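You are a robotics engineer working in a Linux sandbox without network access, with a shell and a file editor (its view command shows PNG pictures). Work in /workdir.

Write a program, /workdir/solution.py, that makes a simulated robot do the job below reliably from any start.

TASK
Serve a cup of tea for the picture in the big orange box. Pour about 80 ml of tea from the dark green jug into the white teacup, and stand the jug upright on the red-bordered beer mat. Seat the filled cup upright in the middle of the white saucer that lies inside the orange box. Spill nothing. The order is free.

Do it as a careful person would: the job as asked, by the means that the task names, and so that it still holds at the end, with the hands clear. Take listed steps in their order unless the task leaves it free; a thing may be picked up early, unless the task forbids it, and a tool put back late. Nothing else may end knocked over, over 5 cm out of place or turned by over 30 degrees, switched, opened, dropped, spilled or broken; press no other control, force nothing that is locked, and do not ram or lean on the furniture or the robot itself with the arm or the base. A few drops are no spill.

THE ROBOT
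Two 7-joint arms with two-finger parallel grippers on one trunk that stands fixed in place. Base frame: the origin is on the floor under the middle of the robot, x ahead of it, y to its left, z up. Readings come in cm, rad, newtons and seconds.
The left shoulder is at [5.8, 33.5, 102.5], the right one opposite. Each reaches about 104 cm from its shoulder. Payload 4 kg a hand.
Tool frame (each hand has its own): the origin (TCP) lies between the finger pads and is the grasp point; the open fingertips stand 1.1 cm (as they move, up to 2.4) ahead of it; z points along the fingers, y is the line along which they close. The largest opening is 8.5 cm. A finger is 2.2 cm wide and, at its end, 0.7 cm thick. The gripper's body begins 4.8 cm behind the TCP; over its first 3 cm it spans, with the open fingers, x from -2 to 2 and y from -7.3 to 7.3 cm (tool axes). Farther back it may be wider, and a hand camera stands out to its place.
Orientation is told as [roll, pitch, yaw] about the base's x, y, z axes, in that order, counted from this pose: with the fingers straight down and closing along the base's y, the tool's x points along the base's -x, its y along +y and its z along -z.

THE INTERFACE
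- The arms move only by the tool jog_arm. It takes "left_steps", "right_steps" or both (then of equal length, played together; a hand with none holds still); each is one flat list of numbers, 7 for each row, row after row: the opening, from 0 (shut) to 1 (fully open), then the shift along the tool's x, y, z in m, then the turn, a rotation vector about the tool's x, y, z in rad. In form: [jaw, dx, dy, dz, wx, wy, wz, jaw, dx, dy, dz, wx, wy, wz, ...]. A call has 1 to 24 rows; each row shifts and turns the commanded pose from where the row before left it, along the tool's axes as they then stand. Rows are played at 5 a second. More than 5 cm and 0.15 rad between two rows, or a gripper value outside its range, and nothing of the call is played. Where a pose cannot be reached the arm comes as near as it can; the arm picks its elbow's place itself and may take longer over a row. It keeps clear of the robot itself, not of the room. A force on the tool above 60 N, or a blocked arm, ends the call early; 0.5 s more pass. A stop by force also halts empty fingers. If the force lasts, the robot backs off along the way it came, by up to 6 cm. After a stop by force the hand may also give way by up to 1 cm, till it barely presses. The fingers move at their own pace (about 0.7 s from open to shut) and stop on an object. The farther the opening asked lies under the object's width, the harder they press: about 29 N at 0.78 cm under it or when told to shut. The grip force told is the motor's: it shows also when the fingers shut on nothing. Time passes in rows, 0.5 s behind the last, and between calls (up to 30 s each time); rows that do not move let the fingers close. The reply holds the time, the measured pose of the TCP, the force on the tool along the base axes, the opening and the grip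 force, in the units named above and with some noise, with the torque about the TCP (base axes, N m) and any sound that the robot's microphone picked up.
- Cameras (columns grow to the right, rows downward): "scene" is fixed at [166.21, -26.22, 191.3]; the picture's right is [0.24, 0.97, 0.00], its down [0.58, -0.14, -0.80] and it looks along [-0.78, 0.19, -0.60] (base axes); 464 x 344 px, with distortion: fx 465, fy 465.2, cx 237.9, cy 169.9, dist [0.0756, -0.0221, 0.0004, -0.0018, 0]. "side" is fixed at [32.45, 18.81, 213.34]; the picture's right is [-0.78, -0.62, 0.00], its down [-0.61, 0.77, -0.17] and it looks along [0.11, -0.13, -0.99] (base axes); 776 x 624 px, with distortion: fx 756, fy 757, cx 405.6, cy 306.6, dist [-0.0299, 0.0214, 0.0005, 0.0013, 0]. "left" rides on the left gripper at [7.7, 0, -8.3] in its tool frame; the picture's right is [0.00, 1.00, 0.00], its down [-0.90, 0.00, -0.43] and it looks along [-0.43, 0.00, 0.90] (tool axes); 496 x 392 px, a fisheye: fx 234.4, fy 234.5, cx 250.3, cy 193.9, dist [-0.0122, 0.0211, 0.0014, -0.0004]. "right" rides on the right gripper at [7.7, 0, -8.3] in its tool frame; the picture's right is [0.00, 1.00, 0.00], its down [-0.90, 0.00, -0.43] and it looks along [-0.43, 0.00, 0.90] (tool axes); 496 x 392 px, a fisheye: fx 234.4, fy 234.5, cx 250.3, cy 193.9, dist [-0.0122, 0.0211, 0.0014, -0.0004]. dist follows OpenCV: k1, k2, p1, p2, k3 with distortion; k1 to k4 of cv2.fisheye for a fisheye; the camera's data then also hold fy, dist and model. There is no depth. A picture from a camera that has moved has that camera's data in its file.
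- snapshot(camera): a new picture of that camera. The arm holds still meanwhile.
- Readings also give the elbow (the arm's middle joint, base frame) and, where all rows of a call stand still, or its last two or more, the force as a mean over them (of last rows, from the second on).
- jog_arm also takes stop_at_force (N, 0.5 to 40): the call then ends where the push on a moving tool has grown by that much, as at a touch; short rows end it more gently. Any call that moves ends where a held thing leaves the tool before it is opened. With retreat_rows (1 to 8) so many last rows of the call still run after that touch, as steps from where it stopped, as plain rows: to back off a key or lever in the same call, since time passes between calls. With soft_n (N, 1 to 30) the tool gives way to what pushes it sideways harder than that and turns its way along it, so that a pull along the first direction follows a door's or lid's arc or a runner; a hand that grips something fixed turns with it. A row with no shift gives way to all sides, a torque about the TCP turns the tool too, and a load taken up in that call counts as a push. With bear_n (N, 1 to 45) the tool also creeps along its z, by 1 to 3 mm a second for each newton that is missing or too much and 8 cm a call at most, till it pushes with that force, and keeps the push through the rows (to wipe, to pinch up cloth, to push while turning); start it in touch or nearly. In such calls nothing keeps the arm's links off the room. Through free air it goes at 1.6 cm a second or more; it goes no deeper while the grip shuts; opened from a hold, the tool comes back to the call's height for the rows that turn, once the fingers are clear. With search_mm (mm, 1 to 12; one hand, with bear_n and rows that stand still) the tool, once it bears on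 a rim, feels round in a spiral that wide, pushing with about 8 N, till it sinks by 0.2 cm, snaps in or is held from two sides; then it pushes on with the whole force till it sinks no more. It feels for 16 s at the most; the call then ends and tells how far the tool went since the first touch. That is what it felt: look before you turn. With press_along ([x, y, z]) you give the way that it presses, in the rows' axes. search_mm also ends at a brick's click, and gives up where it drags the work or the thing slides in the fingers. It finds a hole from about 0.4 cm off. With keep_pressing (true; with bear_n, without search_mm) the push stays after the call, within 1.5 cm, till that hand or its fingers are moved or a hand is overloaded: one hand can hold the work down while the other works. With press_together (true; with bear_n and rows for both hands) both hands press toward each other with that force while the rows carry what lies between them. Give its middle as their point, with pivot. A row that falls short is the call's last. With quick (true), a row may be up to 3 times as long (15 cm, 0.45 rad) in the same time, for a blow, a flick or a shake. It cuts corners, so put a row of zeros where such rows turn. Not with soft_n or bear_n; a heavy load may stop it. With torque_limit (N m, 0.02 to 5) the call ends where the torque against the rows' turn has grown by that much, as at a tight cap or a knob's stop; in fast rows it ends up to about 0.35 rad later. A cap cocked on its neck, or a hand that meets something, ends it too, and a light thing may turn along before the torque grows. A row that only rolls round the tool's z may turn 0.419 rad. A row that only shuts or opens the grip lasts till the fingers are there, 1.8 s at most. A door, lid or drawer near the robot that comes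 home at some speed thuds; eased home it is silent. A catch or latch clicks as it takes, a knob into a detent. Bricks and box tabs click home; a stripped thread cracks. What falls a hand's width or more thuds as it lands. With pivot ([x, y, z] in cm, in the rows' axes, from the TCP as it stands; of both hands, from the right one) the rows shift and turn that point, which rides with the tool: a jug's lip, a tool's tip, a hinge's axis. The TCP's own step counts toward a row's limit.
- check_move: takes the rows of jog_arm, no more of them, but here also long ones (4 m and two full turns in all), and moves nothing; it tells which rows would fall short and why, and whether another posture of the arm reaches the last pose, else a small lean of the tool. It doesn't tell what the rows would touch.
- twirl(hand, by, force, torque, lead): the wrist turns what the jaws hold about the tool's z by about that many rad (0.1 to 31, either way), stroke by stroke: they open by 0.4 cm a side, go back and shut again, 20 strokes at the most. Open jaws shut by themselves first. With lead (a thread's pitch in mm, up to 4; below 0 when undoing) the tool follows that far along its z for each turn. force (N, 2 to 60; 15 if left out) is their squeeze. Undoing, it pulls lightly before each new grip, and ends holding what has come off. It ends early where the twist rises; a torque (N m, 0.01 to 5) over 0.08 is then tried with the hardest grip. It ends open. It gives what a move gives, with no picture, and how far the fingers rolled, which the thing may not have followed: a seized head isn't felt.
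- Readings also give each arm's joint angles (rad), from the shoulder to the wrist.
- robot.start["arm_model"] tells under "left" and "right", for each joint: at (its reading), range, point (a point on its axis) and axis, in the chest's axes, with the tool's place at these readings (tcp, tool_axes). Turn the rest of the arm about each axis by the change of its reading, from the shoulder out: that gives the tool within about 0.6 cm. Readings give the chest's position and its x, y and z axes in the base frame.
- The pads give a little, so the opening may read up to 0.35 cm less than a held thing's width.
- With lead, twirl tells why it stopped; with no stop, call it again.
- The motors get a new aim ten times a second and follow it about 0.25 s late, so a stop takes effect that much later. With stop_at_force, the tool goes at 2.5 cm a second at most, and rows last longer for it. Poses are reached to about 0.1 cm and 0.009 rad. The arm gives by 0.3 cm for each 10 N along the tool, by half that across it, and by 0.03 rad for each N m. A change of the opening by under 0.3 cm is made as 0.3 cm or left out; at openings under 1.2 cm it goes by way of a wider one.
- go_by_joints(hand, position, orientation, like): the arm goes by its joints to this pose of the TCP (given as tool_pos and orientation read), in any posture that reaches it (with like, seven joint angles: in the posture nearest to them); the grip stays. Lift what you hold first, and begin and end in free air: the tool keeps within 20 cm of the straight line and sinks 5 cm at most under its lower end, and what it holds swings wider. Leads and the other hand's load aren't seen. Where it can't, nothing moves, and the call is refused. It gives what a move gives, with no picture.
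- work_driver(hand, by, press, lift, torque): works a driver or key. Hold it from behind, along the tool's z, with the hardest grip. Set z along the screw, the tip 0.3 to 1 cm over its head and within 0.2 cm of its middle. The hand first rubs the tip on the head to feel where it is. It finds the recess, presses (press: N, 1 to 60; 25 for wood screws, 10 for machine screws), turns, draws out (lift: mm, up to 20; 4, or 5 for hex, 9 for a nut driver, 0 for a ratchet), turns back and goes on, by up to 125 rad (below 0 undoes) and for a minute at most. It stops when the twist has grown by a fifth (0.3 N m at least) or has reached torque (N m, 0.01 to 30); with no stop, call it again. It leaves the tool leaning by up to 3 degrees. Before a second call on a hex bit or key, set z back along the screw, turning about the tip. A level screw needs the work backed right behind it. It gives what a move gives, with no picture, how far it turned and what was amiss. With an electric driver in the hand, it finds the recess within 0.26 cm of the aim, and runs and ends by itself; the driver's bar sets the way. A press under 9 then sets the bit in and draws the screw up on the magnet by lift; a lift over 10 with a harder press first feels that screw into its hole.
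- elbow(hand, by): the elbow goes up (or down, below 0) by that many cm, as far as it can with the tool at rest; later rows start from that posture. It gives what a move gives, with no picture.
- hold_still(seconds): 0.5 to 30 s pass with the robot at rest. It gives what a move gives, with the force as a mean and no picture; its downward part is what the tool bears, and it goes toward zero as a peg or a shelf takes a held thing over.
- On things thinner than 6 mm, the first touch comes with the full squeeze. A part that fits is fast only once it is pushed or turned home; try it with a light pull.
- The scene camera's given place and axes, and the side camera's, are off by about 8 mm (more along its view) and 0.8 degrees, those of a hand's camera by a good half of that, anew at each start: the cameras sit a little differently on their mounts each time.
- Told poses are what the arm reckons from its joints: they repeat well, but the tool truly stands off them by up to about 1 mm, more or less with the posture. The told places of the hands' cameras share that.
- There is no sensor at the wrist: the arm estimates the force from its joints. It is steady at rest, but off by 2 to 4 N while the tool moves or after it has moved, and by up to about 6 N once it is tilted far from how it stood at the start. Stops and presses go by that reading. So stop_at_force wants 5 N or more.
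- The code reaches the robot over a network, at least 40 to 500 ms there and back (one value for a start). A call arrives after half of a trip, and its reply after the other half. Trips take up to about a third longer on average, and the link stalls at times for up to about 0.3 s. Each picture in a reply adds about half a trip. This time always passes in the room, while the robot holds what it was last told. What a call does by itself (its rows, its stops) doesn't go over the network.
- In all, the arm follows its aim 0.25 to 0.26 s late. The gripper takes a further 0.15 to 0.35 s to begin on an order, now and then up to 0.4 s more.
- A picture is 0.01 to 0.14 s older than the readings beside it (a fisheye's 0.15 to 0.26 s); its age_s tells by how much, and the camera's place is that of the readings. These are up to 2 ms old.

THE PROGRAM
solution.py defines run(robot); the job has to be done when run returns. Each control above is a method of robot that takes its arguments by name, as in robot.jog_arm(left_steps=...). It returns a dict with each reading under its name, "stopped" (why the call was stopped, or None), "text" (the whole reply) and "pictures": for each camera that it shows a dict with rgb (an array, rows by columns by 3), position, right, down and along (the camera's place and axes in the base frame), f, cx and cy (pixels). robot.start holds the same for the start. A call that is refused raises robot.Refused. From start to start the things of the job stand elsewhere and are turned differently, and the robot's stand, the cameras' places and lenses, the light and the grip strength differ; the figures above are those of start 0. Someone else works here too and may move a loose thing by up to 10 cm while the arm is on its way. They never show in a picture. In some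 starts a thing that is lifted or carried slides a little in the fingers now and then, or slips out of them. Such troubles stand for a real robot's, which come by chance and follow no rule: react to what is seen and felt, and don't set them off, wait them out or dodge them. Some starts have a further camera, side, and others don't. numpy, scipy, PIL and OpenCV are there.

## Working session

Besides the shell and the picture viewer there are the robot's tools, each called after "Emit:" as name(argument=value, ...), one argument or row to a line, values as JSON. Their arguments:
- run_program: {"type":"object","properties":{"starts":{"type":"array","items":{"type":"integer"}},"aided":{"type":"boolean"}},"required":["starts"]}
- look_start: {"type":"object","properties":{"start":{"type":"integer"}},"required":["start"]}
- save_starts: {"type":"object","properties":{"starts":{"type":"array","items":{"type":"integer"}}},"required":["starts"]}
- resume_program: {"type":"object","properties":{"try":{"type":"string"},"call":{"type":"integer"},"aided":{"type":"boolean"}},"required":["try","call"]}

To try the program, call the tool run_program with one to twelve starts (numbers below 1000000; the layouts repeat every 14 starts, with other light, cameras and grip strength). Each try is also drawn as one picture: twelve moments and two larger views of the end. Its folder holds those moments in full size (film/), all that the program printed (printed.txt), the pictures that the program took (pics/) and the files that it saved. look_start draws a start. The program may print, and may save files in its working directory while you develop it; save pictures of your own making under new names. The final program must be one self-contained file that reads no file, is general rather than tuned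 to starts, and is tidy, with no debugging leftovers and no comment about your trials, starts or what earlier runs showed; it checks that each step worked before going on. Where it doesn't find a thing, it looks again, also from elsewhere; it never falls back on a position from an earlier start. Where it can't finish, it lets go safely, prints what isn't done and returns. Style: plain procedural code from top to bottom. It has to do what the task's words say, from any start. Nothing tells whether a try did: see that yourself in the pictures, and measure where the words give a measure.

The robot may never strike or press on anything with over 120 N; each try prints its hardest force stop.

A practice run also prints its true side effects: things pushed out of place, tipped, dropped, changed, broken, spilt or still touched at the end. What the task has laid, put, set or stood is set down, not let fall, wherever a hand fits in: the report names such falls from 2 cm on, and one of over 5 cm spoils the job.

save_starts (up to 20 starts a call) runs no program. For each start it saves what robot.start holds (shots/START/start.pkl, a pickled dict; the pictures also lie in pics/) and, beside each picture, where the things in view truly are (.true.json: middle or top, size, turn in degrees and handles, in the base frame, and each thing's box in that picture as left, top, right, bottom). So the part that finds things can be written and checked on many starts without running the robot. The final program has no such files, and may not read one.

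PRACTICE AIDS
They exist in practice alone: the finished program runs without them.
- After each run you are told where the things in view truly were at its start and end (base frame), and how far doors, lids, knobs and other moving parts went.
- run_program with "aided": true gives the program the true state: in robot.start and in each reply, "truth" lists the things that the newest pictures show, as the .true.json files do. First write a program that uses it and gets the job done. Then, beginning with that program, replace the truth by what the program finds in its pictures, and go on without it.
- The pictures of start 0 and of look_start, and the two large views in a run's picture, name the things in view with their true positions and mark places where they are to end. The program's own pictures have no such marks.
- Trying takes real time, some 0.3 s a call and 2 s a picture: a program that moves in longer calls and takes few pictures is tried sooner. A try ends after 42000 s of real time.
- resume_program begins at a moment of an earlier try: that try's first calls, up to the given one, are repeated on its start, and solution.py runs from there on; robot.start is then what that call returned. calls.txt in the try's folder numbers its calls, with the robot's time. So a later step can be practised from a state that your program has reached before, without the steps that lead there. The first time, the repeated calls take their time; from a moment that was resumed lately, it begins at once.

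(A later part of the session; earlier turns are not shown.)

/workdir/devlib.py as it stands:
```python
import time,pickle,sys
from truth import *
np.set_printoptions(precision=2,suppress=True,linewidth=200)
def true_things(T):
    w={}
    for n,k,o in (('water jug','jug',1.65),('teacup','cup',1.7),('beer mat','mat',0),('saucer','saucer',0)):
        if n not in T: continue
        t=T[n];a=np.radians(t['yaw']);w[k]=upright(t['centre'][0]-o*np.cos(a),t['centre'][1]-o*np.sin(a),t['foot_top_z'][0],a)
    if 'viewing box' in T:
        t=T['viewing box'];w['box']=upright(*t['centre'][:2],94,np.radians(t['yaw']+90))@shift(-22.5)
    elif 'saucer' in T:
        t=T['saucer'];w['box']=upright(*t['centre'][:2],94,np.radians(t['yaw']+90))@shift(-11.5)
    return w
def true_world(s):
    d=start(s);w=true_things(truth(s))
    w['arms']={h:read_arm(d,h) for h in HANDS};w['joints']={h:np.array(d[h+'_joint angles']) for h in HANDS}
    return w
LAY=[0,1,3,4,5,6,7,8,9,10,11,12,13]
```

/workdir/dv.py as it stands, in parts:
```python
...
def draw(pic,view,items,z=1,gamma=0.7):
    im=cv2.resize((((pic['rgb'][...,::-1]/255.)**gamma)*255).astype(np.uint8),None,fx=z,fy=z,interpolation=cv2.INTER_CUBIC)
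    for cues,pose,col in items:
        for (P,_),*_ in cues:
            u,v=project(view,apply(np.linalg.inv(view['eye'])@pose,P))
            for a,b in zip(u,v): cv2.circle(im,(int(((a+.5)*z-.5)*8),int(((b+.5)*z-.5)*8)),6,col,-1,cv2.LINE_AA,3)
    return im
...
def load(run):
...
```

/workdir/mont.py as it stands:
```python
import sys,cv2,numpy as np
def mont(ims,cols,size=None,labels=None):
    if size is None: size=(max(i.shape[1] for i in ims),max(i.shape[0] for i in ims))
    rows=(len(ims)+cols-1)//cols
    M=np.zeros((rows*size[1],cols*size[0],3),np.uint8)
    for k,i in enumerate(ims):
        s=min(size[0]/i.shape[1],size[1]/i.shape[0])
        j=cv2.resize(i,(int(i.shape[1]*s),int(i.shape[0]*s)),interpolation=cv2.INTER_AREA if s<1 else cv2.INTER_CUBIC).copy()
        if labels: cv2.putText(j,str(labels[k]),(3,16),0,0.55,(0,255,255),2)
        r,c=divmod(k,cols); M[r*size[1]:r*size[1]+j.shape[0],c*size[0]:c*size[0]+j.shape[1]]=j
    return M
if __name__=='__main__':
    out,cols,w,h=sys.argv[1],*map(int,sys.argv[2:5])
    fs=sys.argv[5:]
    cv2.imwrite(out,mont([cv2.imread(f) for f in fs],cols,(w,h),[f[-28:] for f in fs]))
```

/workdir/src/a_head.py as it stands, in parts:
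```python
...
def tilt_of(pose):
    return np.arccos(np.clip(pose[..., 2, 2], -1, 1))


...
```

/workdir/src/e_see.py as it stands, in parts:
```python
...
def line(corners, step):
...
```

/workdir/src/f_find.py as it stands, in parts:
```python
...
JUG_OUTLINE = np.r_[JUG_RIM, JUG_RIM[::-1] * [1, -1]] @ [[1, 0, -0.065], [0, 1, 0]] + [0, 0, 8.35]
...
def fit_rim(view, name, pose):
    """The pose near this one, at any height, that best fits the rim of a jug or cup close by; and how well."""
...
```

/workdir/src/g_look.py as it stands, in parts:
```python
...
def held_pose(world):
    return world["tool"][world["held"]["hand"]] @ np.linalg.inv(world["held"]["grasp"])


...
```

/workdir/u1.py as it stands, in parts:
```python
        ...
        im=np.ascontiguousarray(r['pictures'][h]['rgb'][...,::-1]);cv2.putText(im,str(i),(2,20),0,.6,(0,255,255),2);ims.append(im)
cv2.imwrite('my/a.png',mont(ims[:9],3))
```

Emit:
run_program(
  starts=[238,239,241,242,244,245,246,247,248,249,250,251],
)

```text
start 238: the program ran to its end; ended at 479 s after 303 calls; force stops 0; side effects: none; picture: runs/023_start238/film.png
truly, at the start (base frame, cm): water jug middle [58.2, 35.7, 98.3], turned -57.0 degrees; teacup middle [59.6, 11.2, 97.1], turned -170.0 degrees; beer mat middle [80.0, 5.6, 94.1], turned -59.0 degrees; saucer middle [62.0, -34.0, 101.6], turned -90.0 degrees; viewing box middle [73.0, -34.0, 116.4], turned -90.0 degrees
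truly, at the end (base frame, cm): water jug middle [78.8, 6.8, 98.5], turned 137.0 degrees; teacup middle [60.9, -32.9, 104.0], turned 138.0 degrees; beer mat middle [80.0, 5.6, 94.1], turned -59.0 degrees; saucer middle [62.0, -34.0, 101.6], turned -90.0 degrees
The left hand is to move the jug.
Trouble: the jug has slid in the fingers
The left hand is to move the jug.
The left hand is to pour the jug.
The right hand is to serve the cup.
Done, with about 84 ml of tea in the cup.
calls 305 pics 107 real 2593

start 239: the program ran to its end; ended at 649 s after 318 calls; force stops 0; side effects: none; picture: runs/023_start239/film.png
truly, at the start (base frame, cm): water jug middle [36.6, 18.4, 98.3], turned 0.0 degrees; teacup middle [55.2, 8.7, 97.1], turned -98.0 degrees; beer mat middle [72.3, 30.0, 94.1], turned -57.0 degrees; saucer middle [42.0, -35.7, 101.6], turned -90.0 degrees; viewing box middle [53.0, -35.7, 116.4], turned -90.0 degrees
truly, at the end (base frame, cm): water jug middle [72.0, 31.6, 98.5], turned 97.0 degrees; teacup middle [43.3, -36.6, 104.0], turned -35.0 degrees; beer mat middle [72.3, 30.0, 94.1], turned -57.0 degrees; saucer middle [42.0, -35.7, 101.6], turned -90.0 degrees
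The left hand is to pour the jug.
Trouble: the jug has slid in the fingers
The left hand is to pour the jug.
Trouble: the jug has slid in the fingers
The left hand is to move the jug.
The left hand is to pour the jug.
The right hand is to serve the cup.
Done, with about 87 ml of tea in the cup.
calls 320 pics 107 real 3249

start 241: the program ran to its end; ended at 307 s after 207 calls; force stops 0; side effects: none; picture: runs/023_start241/film.png
truly, at the start (base frame, cm): water jug middle [22.8, 38.2, 98.3], turned -143.0 degrees; teacup middle [42.5, 24.5, 97.1], turned -135.0 degrees; beer mat middle [25.2, 55.2, 94.1], turned 29.0 degrees; saucer middle [75.4, -1.9, 101.6], turned -45.0 degrees
truly, at the end (base frame, cm): water jug middle [25.6, 56.5, 98.5], turned 83.0 degrees; teacup middle [74.3, -2.9, 104.0], turned -134.0 degrees; beer mat middle [25.2, 55.2, 94.1], turned 29.0 degrees; saucer middle [75.4, -1.9, 101.6], turned -45.0 degrees
The left hand is to pour the jug.
The right hand is to serve the cup.
Done, with about 75 ml of tea in the cup.
calls 209 pics 75 real 1447

start 242: the program ran to its end; ended at 846 s after 524 calls; force stops 0; side effects: none; picture: runs/023_start242/film.png
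truly, at the start (base frame, cm): water jug middle [55.4, -15.2, 98.3], turned 64.0 degrees; teacup middle [35.3, -24.8, 97.1], turned -27.0 degrees; beer mat middle [48.2, -46.5, 94.1], turned -20.0 degrees; saucer middle [7.2, -66.4, 101.6], turned -135.0 degrees; viewing box middle [14.9, -74.2, 116.4], turned -135.0 degrees
truly, at the end (base frame, cm): water jug middle [48.0, -45.1, 98.5], turned 102.0 degrees; teacup middle [7.8, -67.8, 104.0], turned -70.0 degrees; beer mat middle [48.2, -46.5, 94.1], turned -20.0 degrees; saucer middle [7.2, -66.4, 101.6], turned -135.0 degrees; viewing box middle [14.9, -74.2, 116.4], turned -135.0 degrees
The left hand is to move the jug.
The right hand is to pour the jug.
Trouble: the jug has slid in the fingers
The right hand is to pour the jug.
Trouble: the jug does not stand as it did
The right hand is to pour the jug.
Trouble: the jug has slid in the fingers
The right hand is to move the jug.
The right hand is to serve the cup.
Trouble: the right arm did not reach its posture: None
The right hand is to move the jug.
The right hand is to move the jug.
The right hand is to serve the cup.
Trouble: the right arm did not reach its posture: None
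The right hand is to serve the cup.
Done, with about 82 ml of tea in the cup.
calls 526 pics 176 real 3742

start 244: the program ran to its end; ended at 319 s after 205 calls; force stops 0; side effects: none; picture: runs/023_start244/film.png
truly, at the start (base frame, cm): water jug middle [24.2, 67.0, 98.3], turned -153.0 degrees; teacup middle [41.8, 32.3, 97.1], turned -135.0 degrees; beer mat middle [31.8, 60.3, 94.1], turned -42.0 degrees; saucer middle [74.7, 5.9, 101.6], turned -45.0 degrees
truly, at the end (base frame, cm): water jug middle [31.6, 61.4, 98.5], turned 110.0 degrees; teacup middle [73.3, 5.2, 104.0], turned -155.0 degrees; beer mat middle [31.8, 60.3, 94.1], turned -42.0 degrees; saucer middle [74.7, 5.9, 101.6], turned -45.0 degrees
The left hand is to pour the jug.
The right hand is to serve the cup.
Done, with about 85 ml of tea in the cup.
calls 207 pics 72 real 1832

start 245: the program ran to its end; ended at 330 s after 216 calls; force stops 0; side effects: none; picture: runs/023_start245/film.png
truly, at the start (base frame, cm): water jug middle [64.5, 39.2, 98.3], turned -154.0 degrees; teacup middle [45.8, 7.9, 97.1], turned -56.0 degrees; beer mat middle [61.2, 7.9, 94.1], turned -138.0 degrees; saucer middle [52.0, -32.1, 101.6], turned -90.0 degrees; viewing box middle [63.0, -32.1, 116.4], turned -90.0 degrees
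truly, at the end (base frame, cm): water jug middle [62.1, 9.3, 98.5], turned 53.0 degrees; teacup middle [51.9, -33.5, 104.0], turned -92.0 degrees; beer mat middle [61.2, 7.9, 94.1], turned -138.0 degrees; saucer middle [52.0, -32.1, 101.6], turned -90.0 degrees
The left hand is to pour the jug.
Trouble: the jug does not stand as it did
The left hand is to pour the jug.
The left hand is to serve the cup.
Done, with about 83 ml of tea in the cup.
calls 218 pics 84 real 1942

start 246: the program ran to its end; ended at 342 s after 200 calls; force stops 0; side effects: none; picture: runs/023_start246/film.png
truly, at the start (base frame, cm): water jug middle [19.9, 46.3, 98.3], turned 154.0 degrees; teacup middle [38.0, 49.8, 97.1], turned -135.0 degrees; beer mat middle [18.0, 67.5, 94.1], turned 5.0 degrees; saucer middle [68.9, 11.8, 101.6], turned -45.0 degrees; viewing box middle [76.6, 19.5, 116.4], turned -45.0 degrees
truly, at the end (base frame, cm): water jug middle [17.4, 68.5, 98.5], turned 119.0 degrees; teacup middle [67.2, 11.4, 104.0], turned -169.0 degrees; beer mat middle [18.0, 67.5, 94.1], turned 5.0 degrees; saucer middle [68.9, 11.8, 101.6], turned -45.0 degrees
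The left hand is to pour the jug.
The left hand is to serve the cup.
Done, with about 81 ml of tea in the cup.
calls 202 pics 71 real 1987

start 247: the program ran to its end; ended at 356 s after 248 calls; force stops 0; side effects: none; picture: runs/023_start247/film.png
truly, at the start (base frame, cm): water jug middle [18.6, 63.2, 98.3], turned -159.0 degrees; teacup middle [34.2, 48.5, 97.1], turned -163.0 degrees; beer mat middle [34.4, 89.4, 94.1], turned 29.0 degrees; saucer middle [58.7, 21.9, 101.6], turned -45.0 degrees; viewing box middle [66.5, 29.7, 116.4], turned -45.0 degrees
truly, at the end (base frame, cm): water jug middle [33.4, 90.3, 98.5], turned 133.0 degrees; teacup middle [57.7, 20.8, 104.0], turned -124.0 degrees; beer mat middle [34.4, 89.4, 94.1], turned 29.0 degrees; saucer middle [58.7, 21.9, 101.6], turned -45.0 degrees
The left hand is to move the cup.
The left hand is to pour the jug.
The left hand is to serve the cup.
Done, with about 80 ml of tea in the cup.
calls 250 pics 88 real 2246

start 248: the program ran to its end; ended at 494 s after 300 calls; force stops 0; side effects: none; picture: runs/023_start248/film.png
truly, at the start (base frame, cm): water jug middle [71.9, 45.1, 98.3], turned 168.0 degrees; teacup middle [53.3, 13.6, 97.1], turned 22.0 degrees; beer mat middle [74.8, 16.5, 94.1], turned 83.0 degrees; saucer middle [58.2, -30.0, 101.6], turned -90.0 degrees; viewing box middle [69.2, -30.0, 116.4], turned -90.0 degrees
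truly, at the end (base frame, cm): water jug middle [74.3, 18.0, 98.5], turned 99.0 degrees; teacup middle [59.6, -30.6, 104.0], turned -30.0 degrees; beer mat middle [74.8, 16.5, 94.1], turned 83.0 degrees; saucer middle [58.2, -30.0, 101.6], turned -90.0 degrees
The right hand is to move the cup.
Trouble: the cup has slid in the fingers
The left hand is to pour the jug.
The right hand is to serve the cup.
Done, with about 78 ml of tea in the cup.
calls 302 pics 89 real 2271

start 249: the program ran to its end; ended at 346 s after 208 calls; force stops 0; side effects: spilled 16 ml or g; something was spilt; picture: runs/023_start249/film.png
truly, at the start (base frame, cm): water jug middle [58.0, 14.7, 98.3], turned -168.0 degrees; teacup middle [41.1, 3.9, 97.1], turned -77.0 degrees; beer mat middle [55.6, 3.6, 94.1], turned -29.0 degrees; saucer middle [45.8, -35.0, 101.6], turned -90.0 degrees; viewing box middle [56.8, -35.0, 116.4], turned -90.0 degrees
truly, at the end (base frame, cm): water jug middle [56.9, 4.5, 98.5], turned 39.0 degrees; teacup middle [47.1, -35.3, 104.0], turned -14.0 degrees; beer mat middle [55.6, 3.6, 94.1], turned -29.0 degrees; saucer middle [45.8, -35.0, 101.6], turned -90.0 degrees
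The left hand is to pour the jug.
The left hand is to serve the cup.
Done, with about 78 ml of tea in the cup.
calls 210 pics 81 real 1935

start 250: the program ran to its end; ended at 353 s after 193 calls; force stops 0; side effects: none; picture: runs/023_start250/film.png
truly, at the start (base frame, cm): water jug middle [11.0, 58.0, 98.3], turned 143.0 degrees; teacup middle [41.7, 51.9, 97.1], turned -129.0 degrees; beer mat middle [25.6, 59.8, 94.1], turned -117.0 degrees; saucer middle [68.0, 5.6, 101.6], turned -45.0 degrees; viewing box middle [75.7, 13.4, 116.4], turned -45.0 degrees
truly, at the end (base frame, cm): water jug middle [24.2, 61.0, 98.5], turned 142.0 degrees; teacup middle [66.5, 5.4, 104.0], turned -167.0 degrees; beer mat middle [25.6, 59.8, 94.1], turned -117.0 degrees; saucer middle [68.0, 5.6, 101.6], turned -45.0 degrees
The left hand is to pour the jug.
The left hand is to serve the cup.
Done, with about 84 ml of tea in the cup.
calls 195 pics 66 real 1930

start 251: the program ran to its end; ended at 614 s after 356 calls; force stops 0; side effects: none; picture: runs/023_start251/film.png
truly, at the start (base frame, cm): water jug middle [55.2, -5.1, 98.3], turned -91.0 degrees; teacup middle [37.7, -38.2, 97.1], turned -66.0 degrees; beer mat middle [61.9, -25.5, 94.1], turned -65.0 degrees; saucer middle [5.3, -68.2, 101.6], turned -135.0 degrees
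truly, at the end (base frame, cm): water jug middle [61.1, -24.0, 98.5], turned 113.0 degrees; teacup middle [5.3, -69.9, 104.0], turned -98.0 degrees; beer mat middle [61.9, -25.5, 94.1], turned -65.0 degrees; saucer middle [5.3, -68.2, 101.6], turned -135.0 degrees; viewing box middle [13.1, -76.0, 116.4], turned -135.0 degrees
The left hand is to move the cup.
The right hand is to move the jug.
The right hand is to pour the jug.
The right hand is to serve the cup.
Trouble: the right arm did not reach its posture: None
The right hand is to serve the cup.
Trouble: the right arm did not reach its posture: None
Done, with about 79 ml of tea in the cup.
calls 358 pics 124 real 2948
```

```bash
cd /workdir; export OMP_NUM_THREADS=1; cat > u9.py <<'E'
# u9.py RUN [tagprefix]: pour pictures with readings
exec(open('dv.py').read())
ims=[];pre=(sys.argv[2:] or ['pour'])[0]
for i,tag,v,p,w,a,W in load(sys.argv[1]):
    if v['fisheye'] and w['held'] and w['held']['thing']=='jug':
        P,s=fit_rim(v,'jug',held_pose(w));off=(np.linalg.inv(held_pose(w))@P)[:3,3]
        print(i,tag[:12],'lean %.0f head %.0f'%(np.degrees(np.arccos(-w['held']['grasp'][2,2])),np.degrees(np.arctan2(*w['held']['grasp'][[1,0],2]))),'tip %.0f w %.2f slid %.1f'%(np.degrees(tilt_of(held_pose(w))),w['width'][w['hand']],a['held']['slid'] if a['held'] else -1),'rim',off,'%.2f'%s,'ml %.0f'%a['ml'],'cup',a['cup'][:2,3])
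        if tag.startswith(pre):
            im=draw(p,v,[([(line(JUG_OUTLINE,.5),)],held_pose(w),(0,255,0))],1,.7);cv2.putText(im,'%d tip %.0f ml %.0f'%(i,np.degrees(tilt_of(held_pose(w))),a['ml']),(2,20),0,.6,(0,255,255),2);ims.append(im)
cv2.imwrite('my/a.png',mont(ims[-12:],3))
E
python u9.py 023_start249
```

```text
56 pick lean 27 head -156 tip 0 w 6.60 slid 0.0 rim [-0.14 -0.14  0.22] 0.43 ml 0 cup [40.5   5.64]
59 carry/look_r lean 27 head -156 tip 0 w 6.60 slid 0.0 rim [-0.13 -0.12  0.22] 0.44 ml 0 cup [40.5   5.64]
62 carry/look_r lean 27 head -156 tip 0 w 6.60 slid 0.0 rim [-0.14 -0.09  0.2 ] 0.45 ml 0 cup [40.5   5.64]
65 carry/look_r lean 27 head -156 tip 0 w 6.60 slid 0.0 rim [-0.15 -0.13  0.15] 0.47 ml 0 cup [40.5   5.64]
68 carry/look_r lean 27 head -156 tip 0 w 6.60 slid 0.0 rim [-0.16 -0.12  0.15] 0.45 ml 0 cup [40.5   5.64]
71 carry/look_r lean 27 head -156 tip 0 w 6.60 slid 0.0 rim [-0.12 -0.16  0.18] 0.46 ml 0 cup [40.5   5.64]
74 carry/look_r lean 27 head -156 tip 0 w 6.60 slid 0.0 rim [-0.19 -0.15  0.13] 0.44 ml 0 cup [41.05  5.59]
77 carry/look_r lean 27 head -156 tip 0 w 6.60 slid 0.0 rim [-0.19 -0.12  0.15] 0.43 ml 0 cup [40.96  5.57]
80 carry/look_r lean 27 head -156 tip 0 w 6.60 slid 0.0 rim [-0.59  0.24 -1.96] 0.32 ml 0 cup [40.95  5.54]
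83 carry/look_r lean 27 head -156 tip 0 w 6.60 slid 0.0 rim [-0.11 -0.14  0.36] 0.40 ml 0 cup [40.87  5.52]
86 carry/look_r lean 27 head -156 tip 0 w 6.60 slid 0.0 rim [-0.13 -0.09  0.4 ] 0.42 ml 0 cup [40.83  5.51]
89 pour lean 27 head -156 tip 25 w 6.60 slid 0.0 rim [-0.16 -0.04 -0.21] 0.42 ml 0 cup [40.83  5.62]
92 pour lean 27 head -156 tip 33 w 6.60 slid 0.0 rim [-0.16  0.01 -0.16] 0.39 ml 0 cup [40.87  5.49]
95 pour lean 27 head -156 tip 40 w 6.60 slid 0.0 rim [-0.17 -0.01 -0.16] 0.34 ml 0 cup [40.88  5.48]
98 pour lean 27 head -156 tip 47 w 6.60 slid 0.0 rim [-0.21 -0.12 -0.34] 0.33 ml 0 cup [40.93  5.52]
101 pour lean 27 head -156 tip 55 w 6.55 slid 0.0 rim [-0.08  0.06 -0.3 ] 0.27 ml 0 cup [41.02  5.56]
104 pour lean 27 head -156 tip 62 w 6.55 slid 0.0 rim [-0.14 -0.27 -0.11] 0.26 ml 39 cup [41.05  5.54]
107 pour lean 27 head -156 tip 69 w 6.55 slid 0.0 rim [ 0.12 -0.25 -0.33] 0.27 ml 71 cup [41.05  5.56]
110 pour lean 27 head -156 tip 70 w 6.55 slid 0.0 rim [-0.04 -0.21 -0.11] 0.29 ml 82 cup [41.08  5.56]
114 pour lean 27 head -156 tip 0 w 6.55 slid 0.0 rim [-0.19 -0.25 -1.73] 0.30 ml 78 cup [40.82  5.46]
116 carry/look_r lean 27 head -156 tip 0 w 6.55 slid 0.0 rim [-0.37  0.05 -0.67] 0.33 ml 78 cup [40.81  5.46]
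119 carry/look_r lean 27 head -156 tip 0 w 6.55 slid 0.0 rim [-0.36  0.06 -0.81] 0.34 ml 78 cup [40.9   5.48]
122 carry/look_r lean 27 head -156 tip 0 w 6.55 slid 0.0 rim [-0.32  0.1  -0.75] 0.32 ml 78 cup [41.01  5.44]
```

View /workdir/my/a.png

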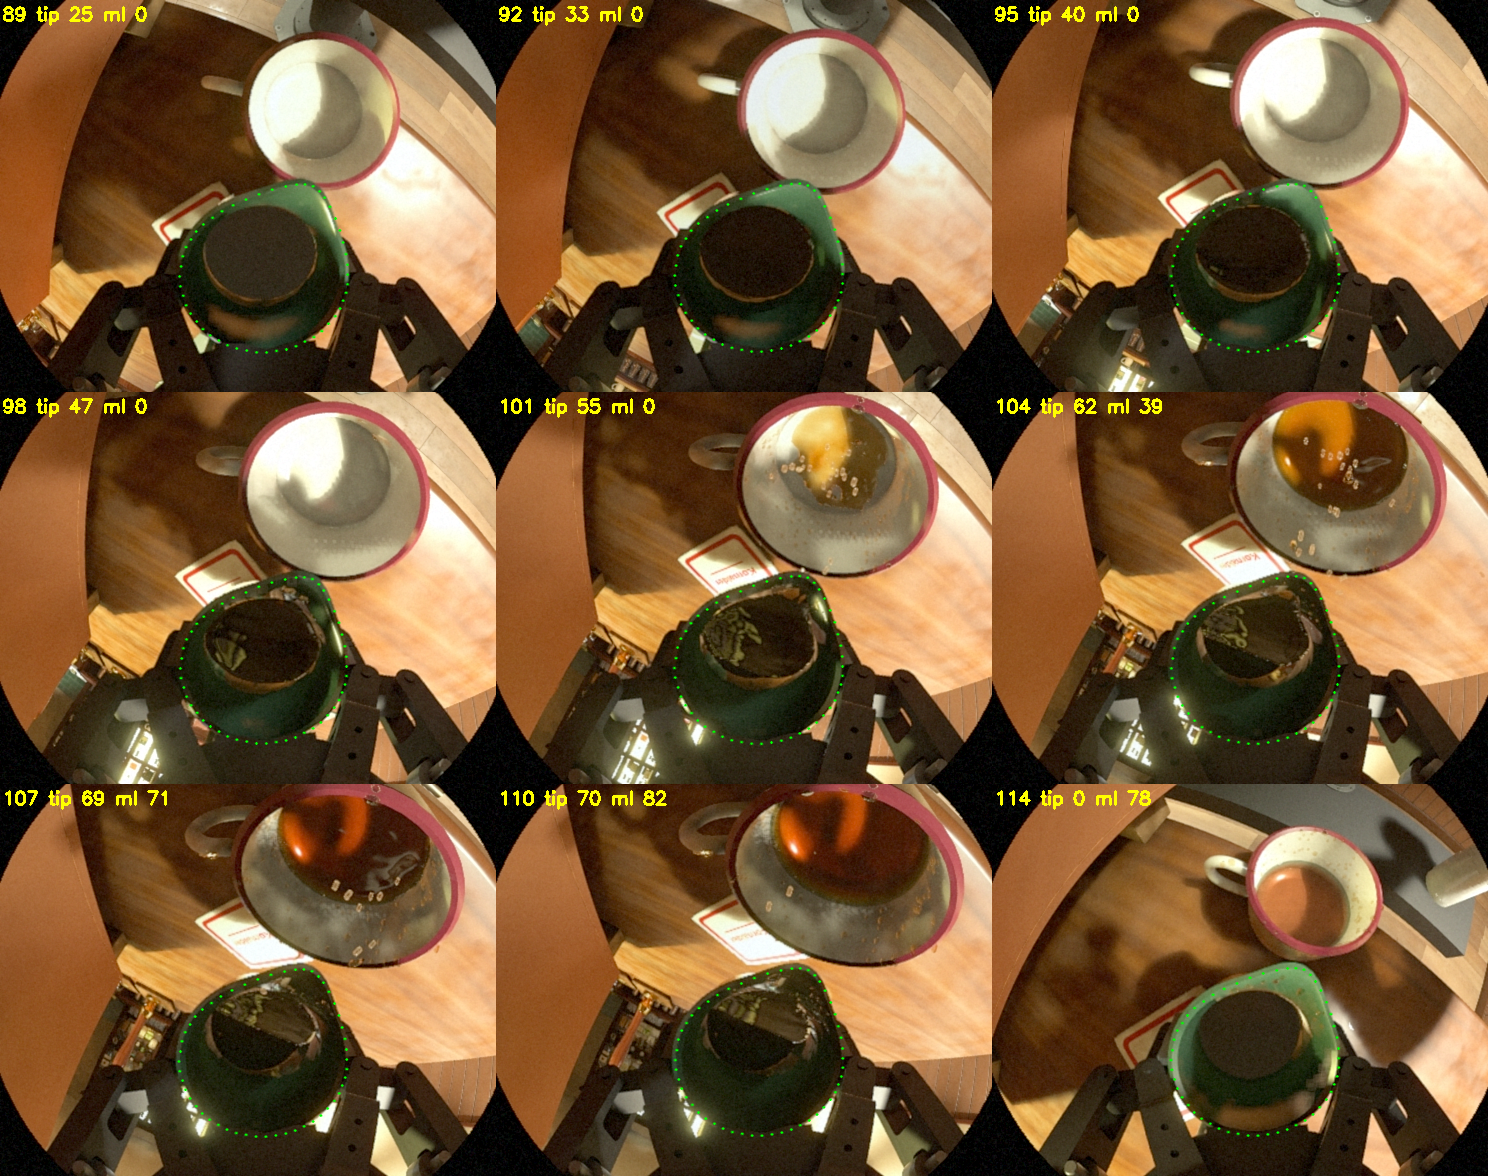

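```bash
cd /workdir && ls && ls tries 2>/dev/null | tail -15; wc -l src/*
```

```text
build.sh
c1.py
c2.py
c3.py
c4.py
c5.py
c6.py
c7.py
d1.py
d2.py
d3.py
d4.py
d5.py
d6.py
devlib.py
devrun.py
dv.py
e1.py
e2.py
e3.py
e4.py
e5.py
e6.py
e7.py
ed.py
ed1.py
ed2.py
ed3.py
ed4.py
ed5.py
ed6.py
ed7.py
fake.py
g1.py
g2.py
g3.py
h1.py
h2.py
h3.py
h4.py
h5.py
k1.py
k2.py
k3.py
k4.py
k5.py
k6.py
k7.py
kin.py
l2.py
l3.py
l4.py
l5.py
lib0.py
lv.py
lv2.py
m1.py
mont.py
my
p1.py
p2.py
p3.py
p4.py
pics
q1.py
q10.py
q11.py
q2.py
q3.py
q4.py
q5.py
q6.py
q7.py
q8.py
q9.py
r1.py
r2.py
r3.py
r4.py
r5.py
r6.py
r7.py
r8.py
r9.py
runs
s1.py
s2.py
s3.py
shots
show.py
sol_017.py
solution.py
src
src_bak1
src_bak2
src_bak3
src_bak4
src_bak5
start0
t2.py
tl.py
truth.py
u1.py
u2.py
u3.py
u4.py
u5.py
u6.py
u7.py
u8.py
u9.py
v1.py
v10.py
v2.py
v3.py
v4.py
v5.py
v6.py
v7.py
v8.py
v9.py
w1.py
w2.py
w3.py
w4.py
y1.py
y2.py
y3.py
y4.py
y5.py
  117 src/a_head.py
  163 src/b_arm.py
  457 src/c_plan.py
   95 src/d_move.py
  137 src/e_see.py
  199 src/f_find.py
  211 src/g_look.py
  233 src/h_job.py
 1612 total
```

```bash
cd /workdir && cat src/h_job.py
```

```text
# ---------------------------------------------------------------- handling

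GRIP_WIDTHS = {"jug": (6.25, 7.0), "cup": (7.5, 8.35)}


def pick(robot, world, job):
    """Take the job's thing, with a look at it on the way in, and lift it a little."""
    hand, name, grasp = job["hand"], job["thing"], job["plan"]["grasp"]
    planned = world[name]
    travel(robot, world, hand, job["plan"]["first"])
    for short, glance in ((4.5, look_round), (0.0, look)):
        glance(robot, world, hand)
        turned = abs(yaw_of(np.linalg.inv(planned) @ world[name]))
        if name in world["lost"] or apart(world[name], planned) > 1.1 or turned > 0.25:
            raise Trouble(f"the {name} does not stand as it did")
        tool = world[name] @ grasp
        if short:
            glide(robot, world, hand, [tool @ shift(z=-STAND_OFF)])
        glide(robot, world, hand, [tool @ shift(z=-short)], step=0.5, stop_at_force=9)
    set_jaw(robot, world, hand, SHUT)
    world["held"] = {"hand": hand, "thing": name, "grasp": grasp, "width": world["width"][hand], "slid": 0.0,
                     "trail": [world["joints"][hand]]}
    if not GRIP_WIDTHS[name][0] < world["width"][hand] < GRIP_WIDTHS[name][1]:
        raise Trouble(f"the fingers did not shut on the {name}'s body")
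    look(robot, world, hand)
    glide(robot, world, hand, [shift(z=CARRY_HEIGHT) @ world["tool"][hand]], step=0.5)
    world["held"]["trail"] = [world["joints"][hand]]


def can_stand(world, pose):
    """Whether a thing held at this pose can be set straight down: beside the box, where the counter is known to be."""
    (x, y, z), *seen = (np.linalg.inv(world["box"]) @ [pose, world["jug"], world["cup"], world["mat"]])[:, :3, 3]
    return x > 0 and BOX_HALF + 4 < abs(y) < max(63, *np.abs(seen)[:, 1]) and z < 6


def legs_of(world, job):
    """The way from here up to the pour or the setting down, in short legs: rows of tool poses, then any postures."""
    plan, here = job["plan"], station_of(held_pose(world))
    way = plan["way"][:-3 if job["use"] == "pour" else -2 if "path" in plan else -1].copy()
    way[0] = [*here[:3], way[0, 3] + wrap(here[3] - way[0, 3]), 0.0]
    tools = pose_at(spread(way[None], 1.2, 0.05)[0]) @ world["held"]["grasp"]
    return np.array_split(tools, np.ceil(len(tools) / 8)) + list(plan.get("path", [])[1:])


def layout(world, job):
    """What a job's plan rests on: where the other things stand, and how far the held one has slid."""
    slid = world["held"]["slid"] if world["held"] else 0.0
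    return np.array([world[name] for name in THINGS if name != job["thing"]] + [shift(2 * slid)])


def carry(robot, world, job):
    """Carry the held thing on, with a look after each leg; plan anew when something has moved."""
    hand, held = job["hand"], world["held"]
    needed = {job["onto"], "cup" if job["use"] == "pour" else None}
    legs = legs_of(world, job)
    for _ in range(80):
        look_round(robot, world, hand)
        if held["slid"] > 0.8 and can_stand(world, held_pose(world)):
            raise Trouble(f"the {job['thing']} has slid in the fingers")
        if world["lost"] & needed:
            raise Trouble("no longer in sight: " + ", ".join(sorted(world["lost"])))
        moved = apart(layout(world, job), job["layout"]).max()
        if moved > 0.8:
            plan = choose(plan_job(dict(world, margin=-0.7), hand, job, plan_from_hand(world, hand, held["grasp"])))
            if plan:
                job.update(plan=plan, layout=layout(world, job))
                legs = legs_of(world, job)
            elif moved > 1.6:
                raise Trouble(f"no way on with the {job['thing']}")
        if not legs:
            return
        leg = legs.pop(0)
        if leg.ndim == 1:
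            swing(robot, world, hand, leg)
        else:
            glide(robot, world, hand, leg, step=2.0, turn=0.1)
        held["trail"].append(world["joints"][hand])
    raise Trouble(f"the way with the {job['thing']} does not end")


def tip_jug(robot, world, tip, pace):
    """Tip the held jug about its lip over the cup, at that pace (rad a row)."""
    held, now = world["held"], tilt_of(held_pose(world))
    tips = np.linspace(now, tip, int(abs(tip - now) / pace) + 2)[1:]
    glide(robot, world, held["hand"], pose_at(pour_station(*held["pouring"], tips)) @ held["grasp"], step=2.0, turn=0.1)


def pour(robot, world, hand):
    """Tip the jug in small steps, watching the tea rise in the cup, then right it and measure."""
    cup, tip = world["cup"], max(world["tipped"] - 0.1, np.radians(25))
    world["held"]["pouring"] = cup, yaw_of(held_pose(world))
    tip_jug(robot, world, 0.0, 0.035)
    tip_jug(robot, world, tip, 0.035)
    while True:
        view = look(robot, world, hand)
        if "cup" in world["lost"] or apart(world["cup"], cup) > 1.0:
            raise Trouble("the cup has shifted during the pour")
        world["ml"] = tea_in_cup(view, world["cup"]) or world["ml"]
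        lacking = WANTED_ML - AFTERFLOW_ML - world["ml"]
        if lacking < 3 or tip >= POUR_TIP[-1]:
            break
        step = np.clip(0.7 * lacking / ML_PER_RAD, 0.015, 0.13)
        world["tipped"] = tip = min(max(tip, world["tipped"]) + step, POUR_TIP[-1])
        tip_jug(robot, world, tip, 0.014)
        world["ml"] += ML_PER_RAD * step * (world["ml"] > 0)
        robot.hold_still(seconds=2.0)
    tip_jug(robot, world, 0.0, 0.04)
    robot.hold_still(seconds=1.0)
    world["ml"] = tea_in_cup(look(robot, world, hand), world["cup"]) or world["ml"]


def still_holds(robot, world):
    """Whether the fingers, once they have come to rest, are still round the held thing's body."""
    take_in(world, robot.hold_still(seconds=1.0))
    return world["width"][world["held"]["hand"]] > GRIP_WIDTHS[world["held"]["thing"]][0] - 1.2


def set_down(robot, world, z):
    """Lower the held thing, unless it has slipped out, till it stands at about that height, and open the fingers."""
    hand, held = world["held"]["hand"], world["held"]
    lowest = shift(z=z - 0.8 - held_pose(world)[2, 3]) @ world["tool"][hand]
    for _ in range(2):
        if held_pose(world)[2, 3] > z + 0.3 and still_holds(robot, world):
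            play(robot, world, hand, between(world["tool"][hand], lowest, 0.12), stop_at_force=6)
    world[held["thing"]] = upright(*held_pose(world)[:2, 3], z, yaw_of(held_pose(world)))
    world["votes"][held["thing"]] = votes_for(held_pose(world))
    world["doubt"][held["thing"]], world["held"] = np.inf, None
    world["lost"].add(held["thing"])
    set_jaw(robot, world, hand, OPEN)


def put(robot, world, job):
    """Stand the held thing on its goal, draw the hand back and see how it stands."""
    hand, goal = job["hand"], goal_of(world, job)
    over = upright(*goal[:2], held_pose(world)[2, 3], yaw_of(held_pose(world)))
    low = upright(*goal + [0, 0, 1.2], yaw_of(over))
    glide(robot, world, hand, [over, low] @ world["held"]["grasp"], step=0.5)
    set_down(robot, world, goal[2])
    glide(robot, world, hand, backing_off(world["tool"][hand][None])[0, [3, -1]], step=1.0)
    look(robot, world, hand)


def do_job(robot, world, job):
    job["layout"] = layout(world, job)
    take_turn(robot, world, job["hand"])
    pick(robot, world, job)
    carry(robot, world, job)
    if job["use"] == "pour":
        for _ in range(3):
            if wants_tea(world):
                pour(robot, world, job["hand"])
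        job.update(use="move", plan=dict(job["plan"], way=job["plan"]["way"][-4:]))
        carry(robot, world, job)
    put(robot, world, job)


def let_go(robot, world):
    """Stand whatever is still held where it is safe, and lift the open hand clear of the things."""
    hand, held = world["hand"], world["held"]
    if held:
        if "pouring" in held and tilt_of(held_pose(world)) > 0.05 and world["width"][hand] > 5:
            tip_jug(robot, world, 0.0, 0.06)
        while held["trail"] and not can_stand(world, held_pose(world)) and still_holds(robot, world):
            swing(robot, world, hand, held["trail"].pop())
        in_box = abs((np.linalg.inv(world["box"]) @ held_pose(world))[1, 3]) < BOX_HALF
        set_down(robot, world, COUNTER_Z + (BOX_FLOOR + SAUCER_WELL) * in_box)
    rise = max(COUNTER_Z + CLEAR_HEIGHT + 2 - world["tool"][hand][2, 3], 7.0 * bool(held))
    if rise > 1:
        glide(robot, world, hand, plan_lift(world, hand, rise, held and held["thing"]))


# ---------------------------------------------------------------- the whole job

def begin(robot):
    """All that is known about the robot and the room, as it is at the start."""
    world = {"arms": {hand: read_arm(robot.start, hand) for hand in HANDS}, "visited": {hand: [] for hand in HANDS},
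             "joints": {}, "tool": {}, "width": {}, "jaw": dict.fromkeys(HANDS, OPEN), "hand": HANDS[0],
             "fixed_cameras": sorted(set(robot.start["pictures"]) - set(HANDS)), "seat": {}, "true_seat": {},
             "lost": {"box", *THINGS}, "doubt": {}, "votes": {}, "held": None, "ml": 0.0, "tipped": 0.0}
    take_in(world, robot.start)
    for hand in HANDS:
        view = read_view(robot.start["pictures"][hand])
        world["seat"][hand] = seat = np.linalg.inv(world["tool"][hand]) @ view["eye"]
        world["true_seat"][hand] = np.linalg.inv(camera_error(dict(view, eye=seat))) @ seat
    return world


def work(robot, world):
    """Do job after job till a last look at jug and mat shows nothing left to do, or the same trouble keeps coming."""
    looked_back, troubles = False, []
    for _ in range(30):
        try:
            let_go(robot, world)
            if "box" in world["lost"]:
                locate_box(robot, world)
            survey(robot, world)
            if next_goal(world):
                job = next_job(world)
                print(f"The {job['hand']} hand is to {job['use']} the {job['thing']}.")
                do_job(robot, world, job)
            elif looked_back:
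                return
            else:
                looked_back = True
                look_back(robot, world)
        except (Trouble, robot.Refused) as trouble:
            print("Trouble:", trouble)
            troubles.append(str(trouble))
            if troubles.count(str(trouble)) > 5:
                return


def left_undone(world):
    def stands_on(name, base, within):
        return not world["lost"] & {name, base} and apart(world[name], world[base]) < within

    checks = {f"the cup holds about {world['ml']:.0f} ml of tea": abs(world["ml"] - WANTED_ML) < 12,
              "the jug does not stand on the beer mat": stands_on("jug", "mat", ON_MAT),
              "the cup does not sit in the middle of the saucer": stands_on("cup", "saucer", ON_SAUCER)}
    return [fault for fault, good in checks.items() if not good]


def run(robot):
    world = begin(robot)
    work(robot, world)
    try:
        let_go(robot, world)
        if "box" in world:
            park(robot, world, world["hand"])
    except (Trouble, robot.Refused) as trouble:
        print("Trouble:", trouble)
    faults = left_undone(world)
    print("Not done: " + "; ".join(faults) if faults else f"Done, with about {world['ml']:.0f} ml of tea in the cup.")
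```

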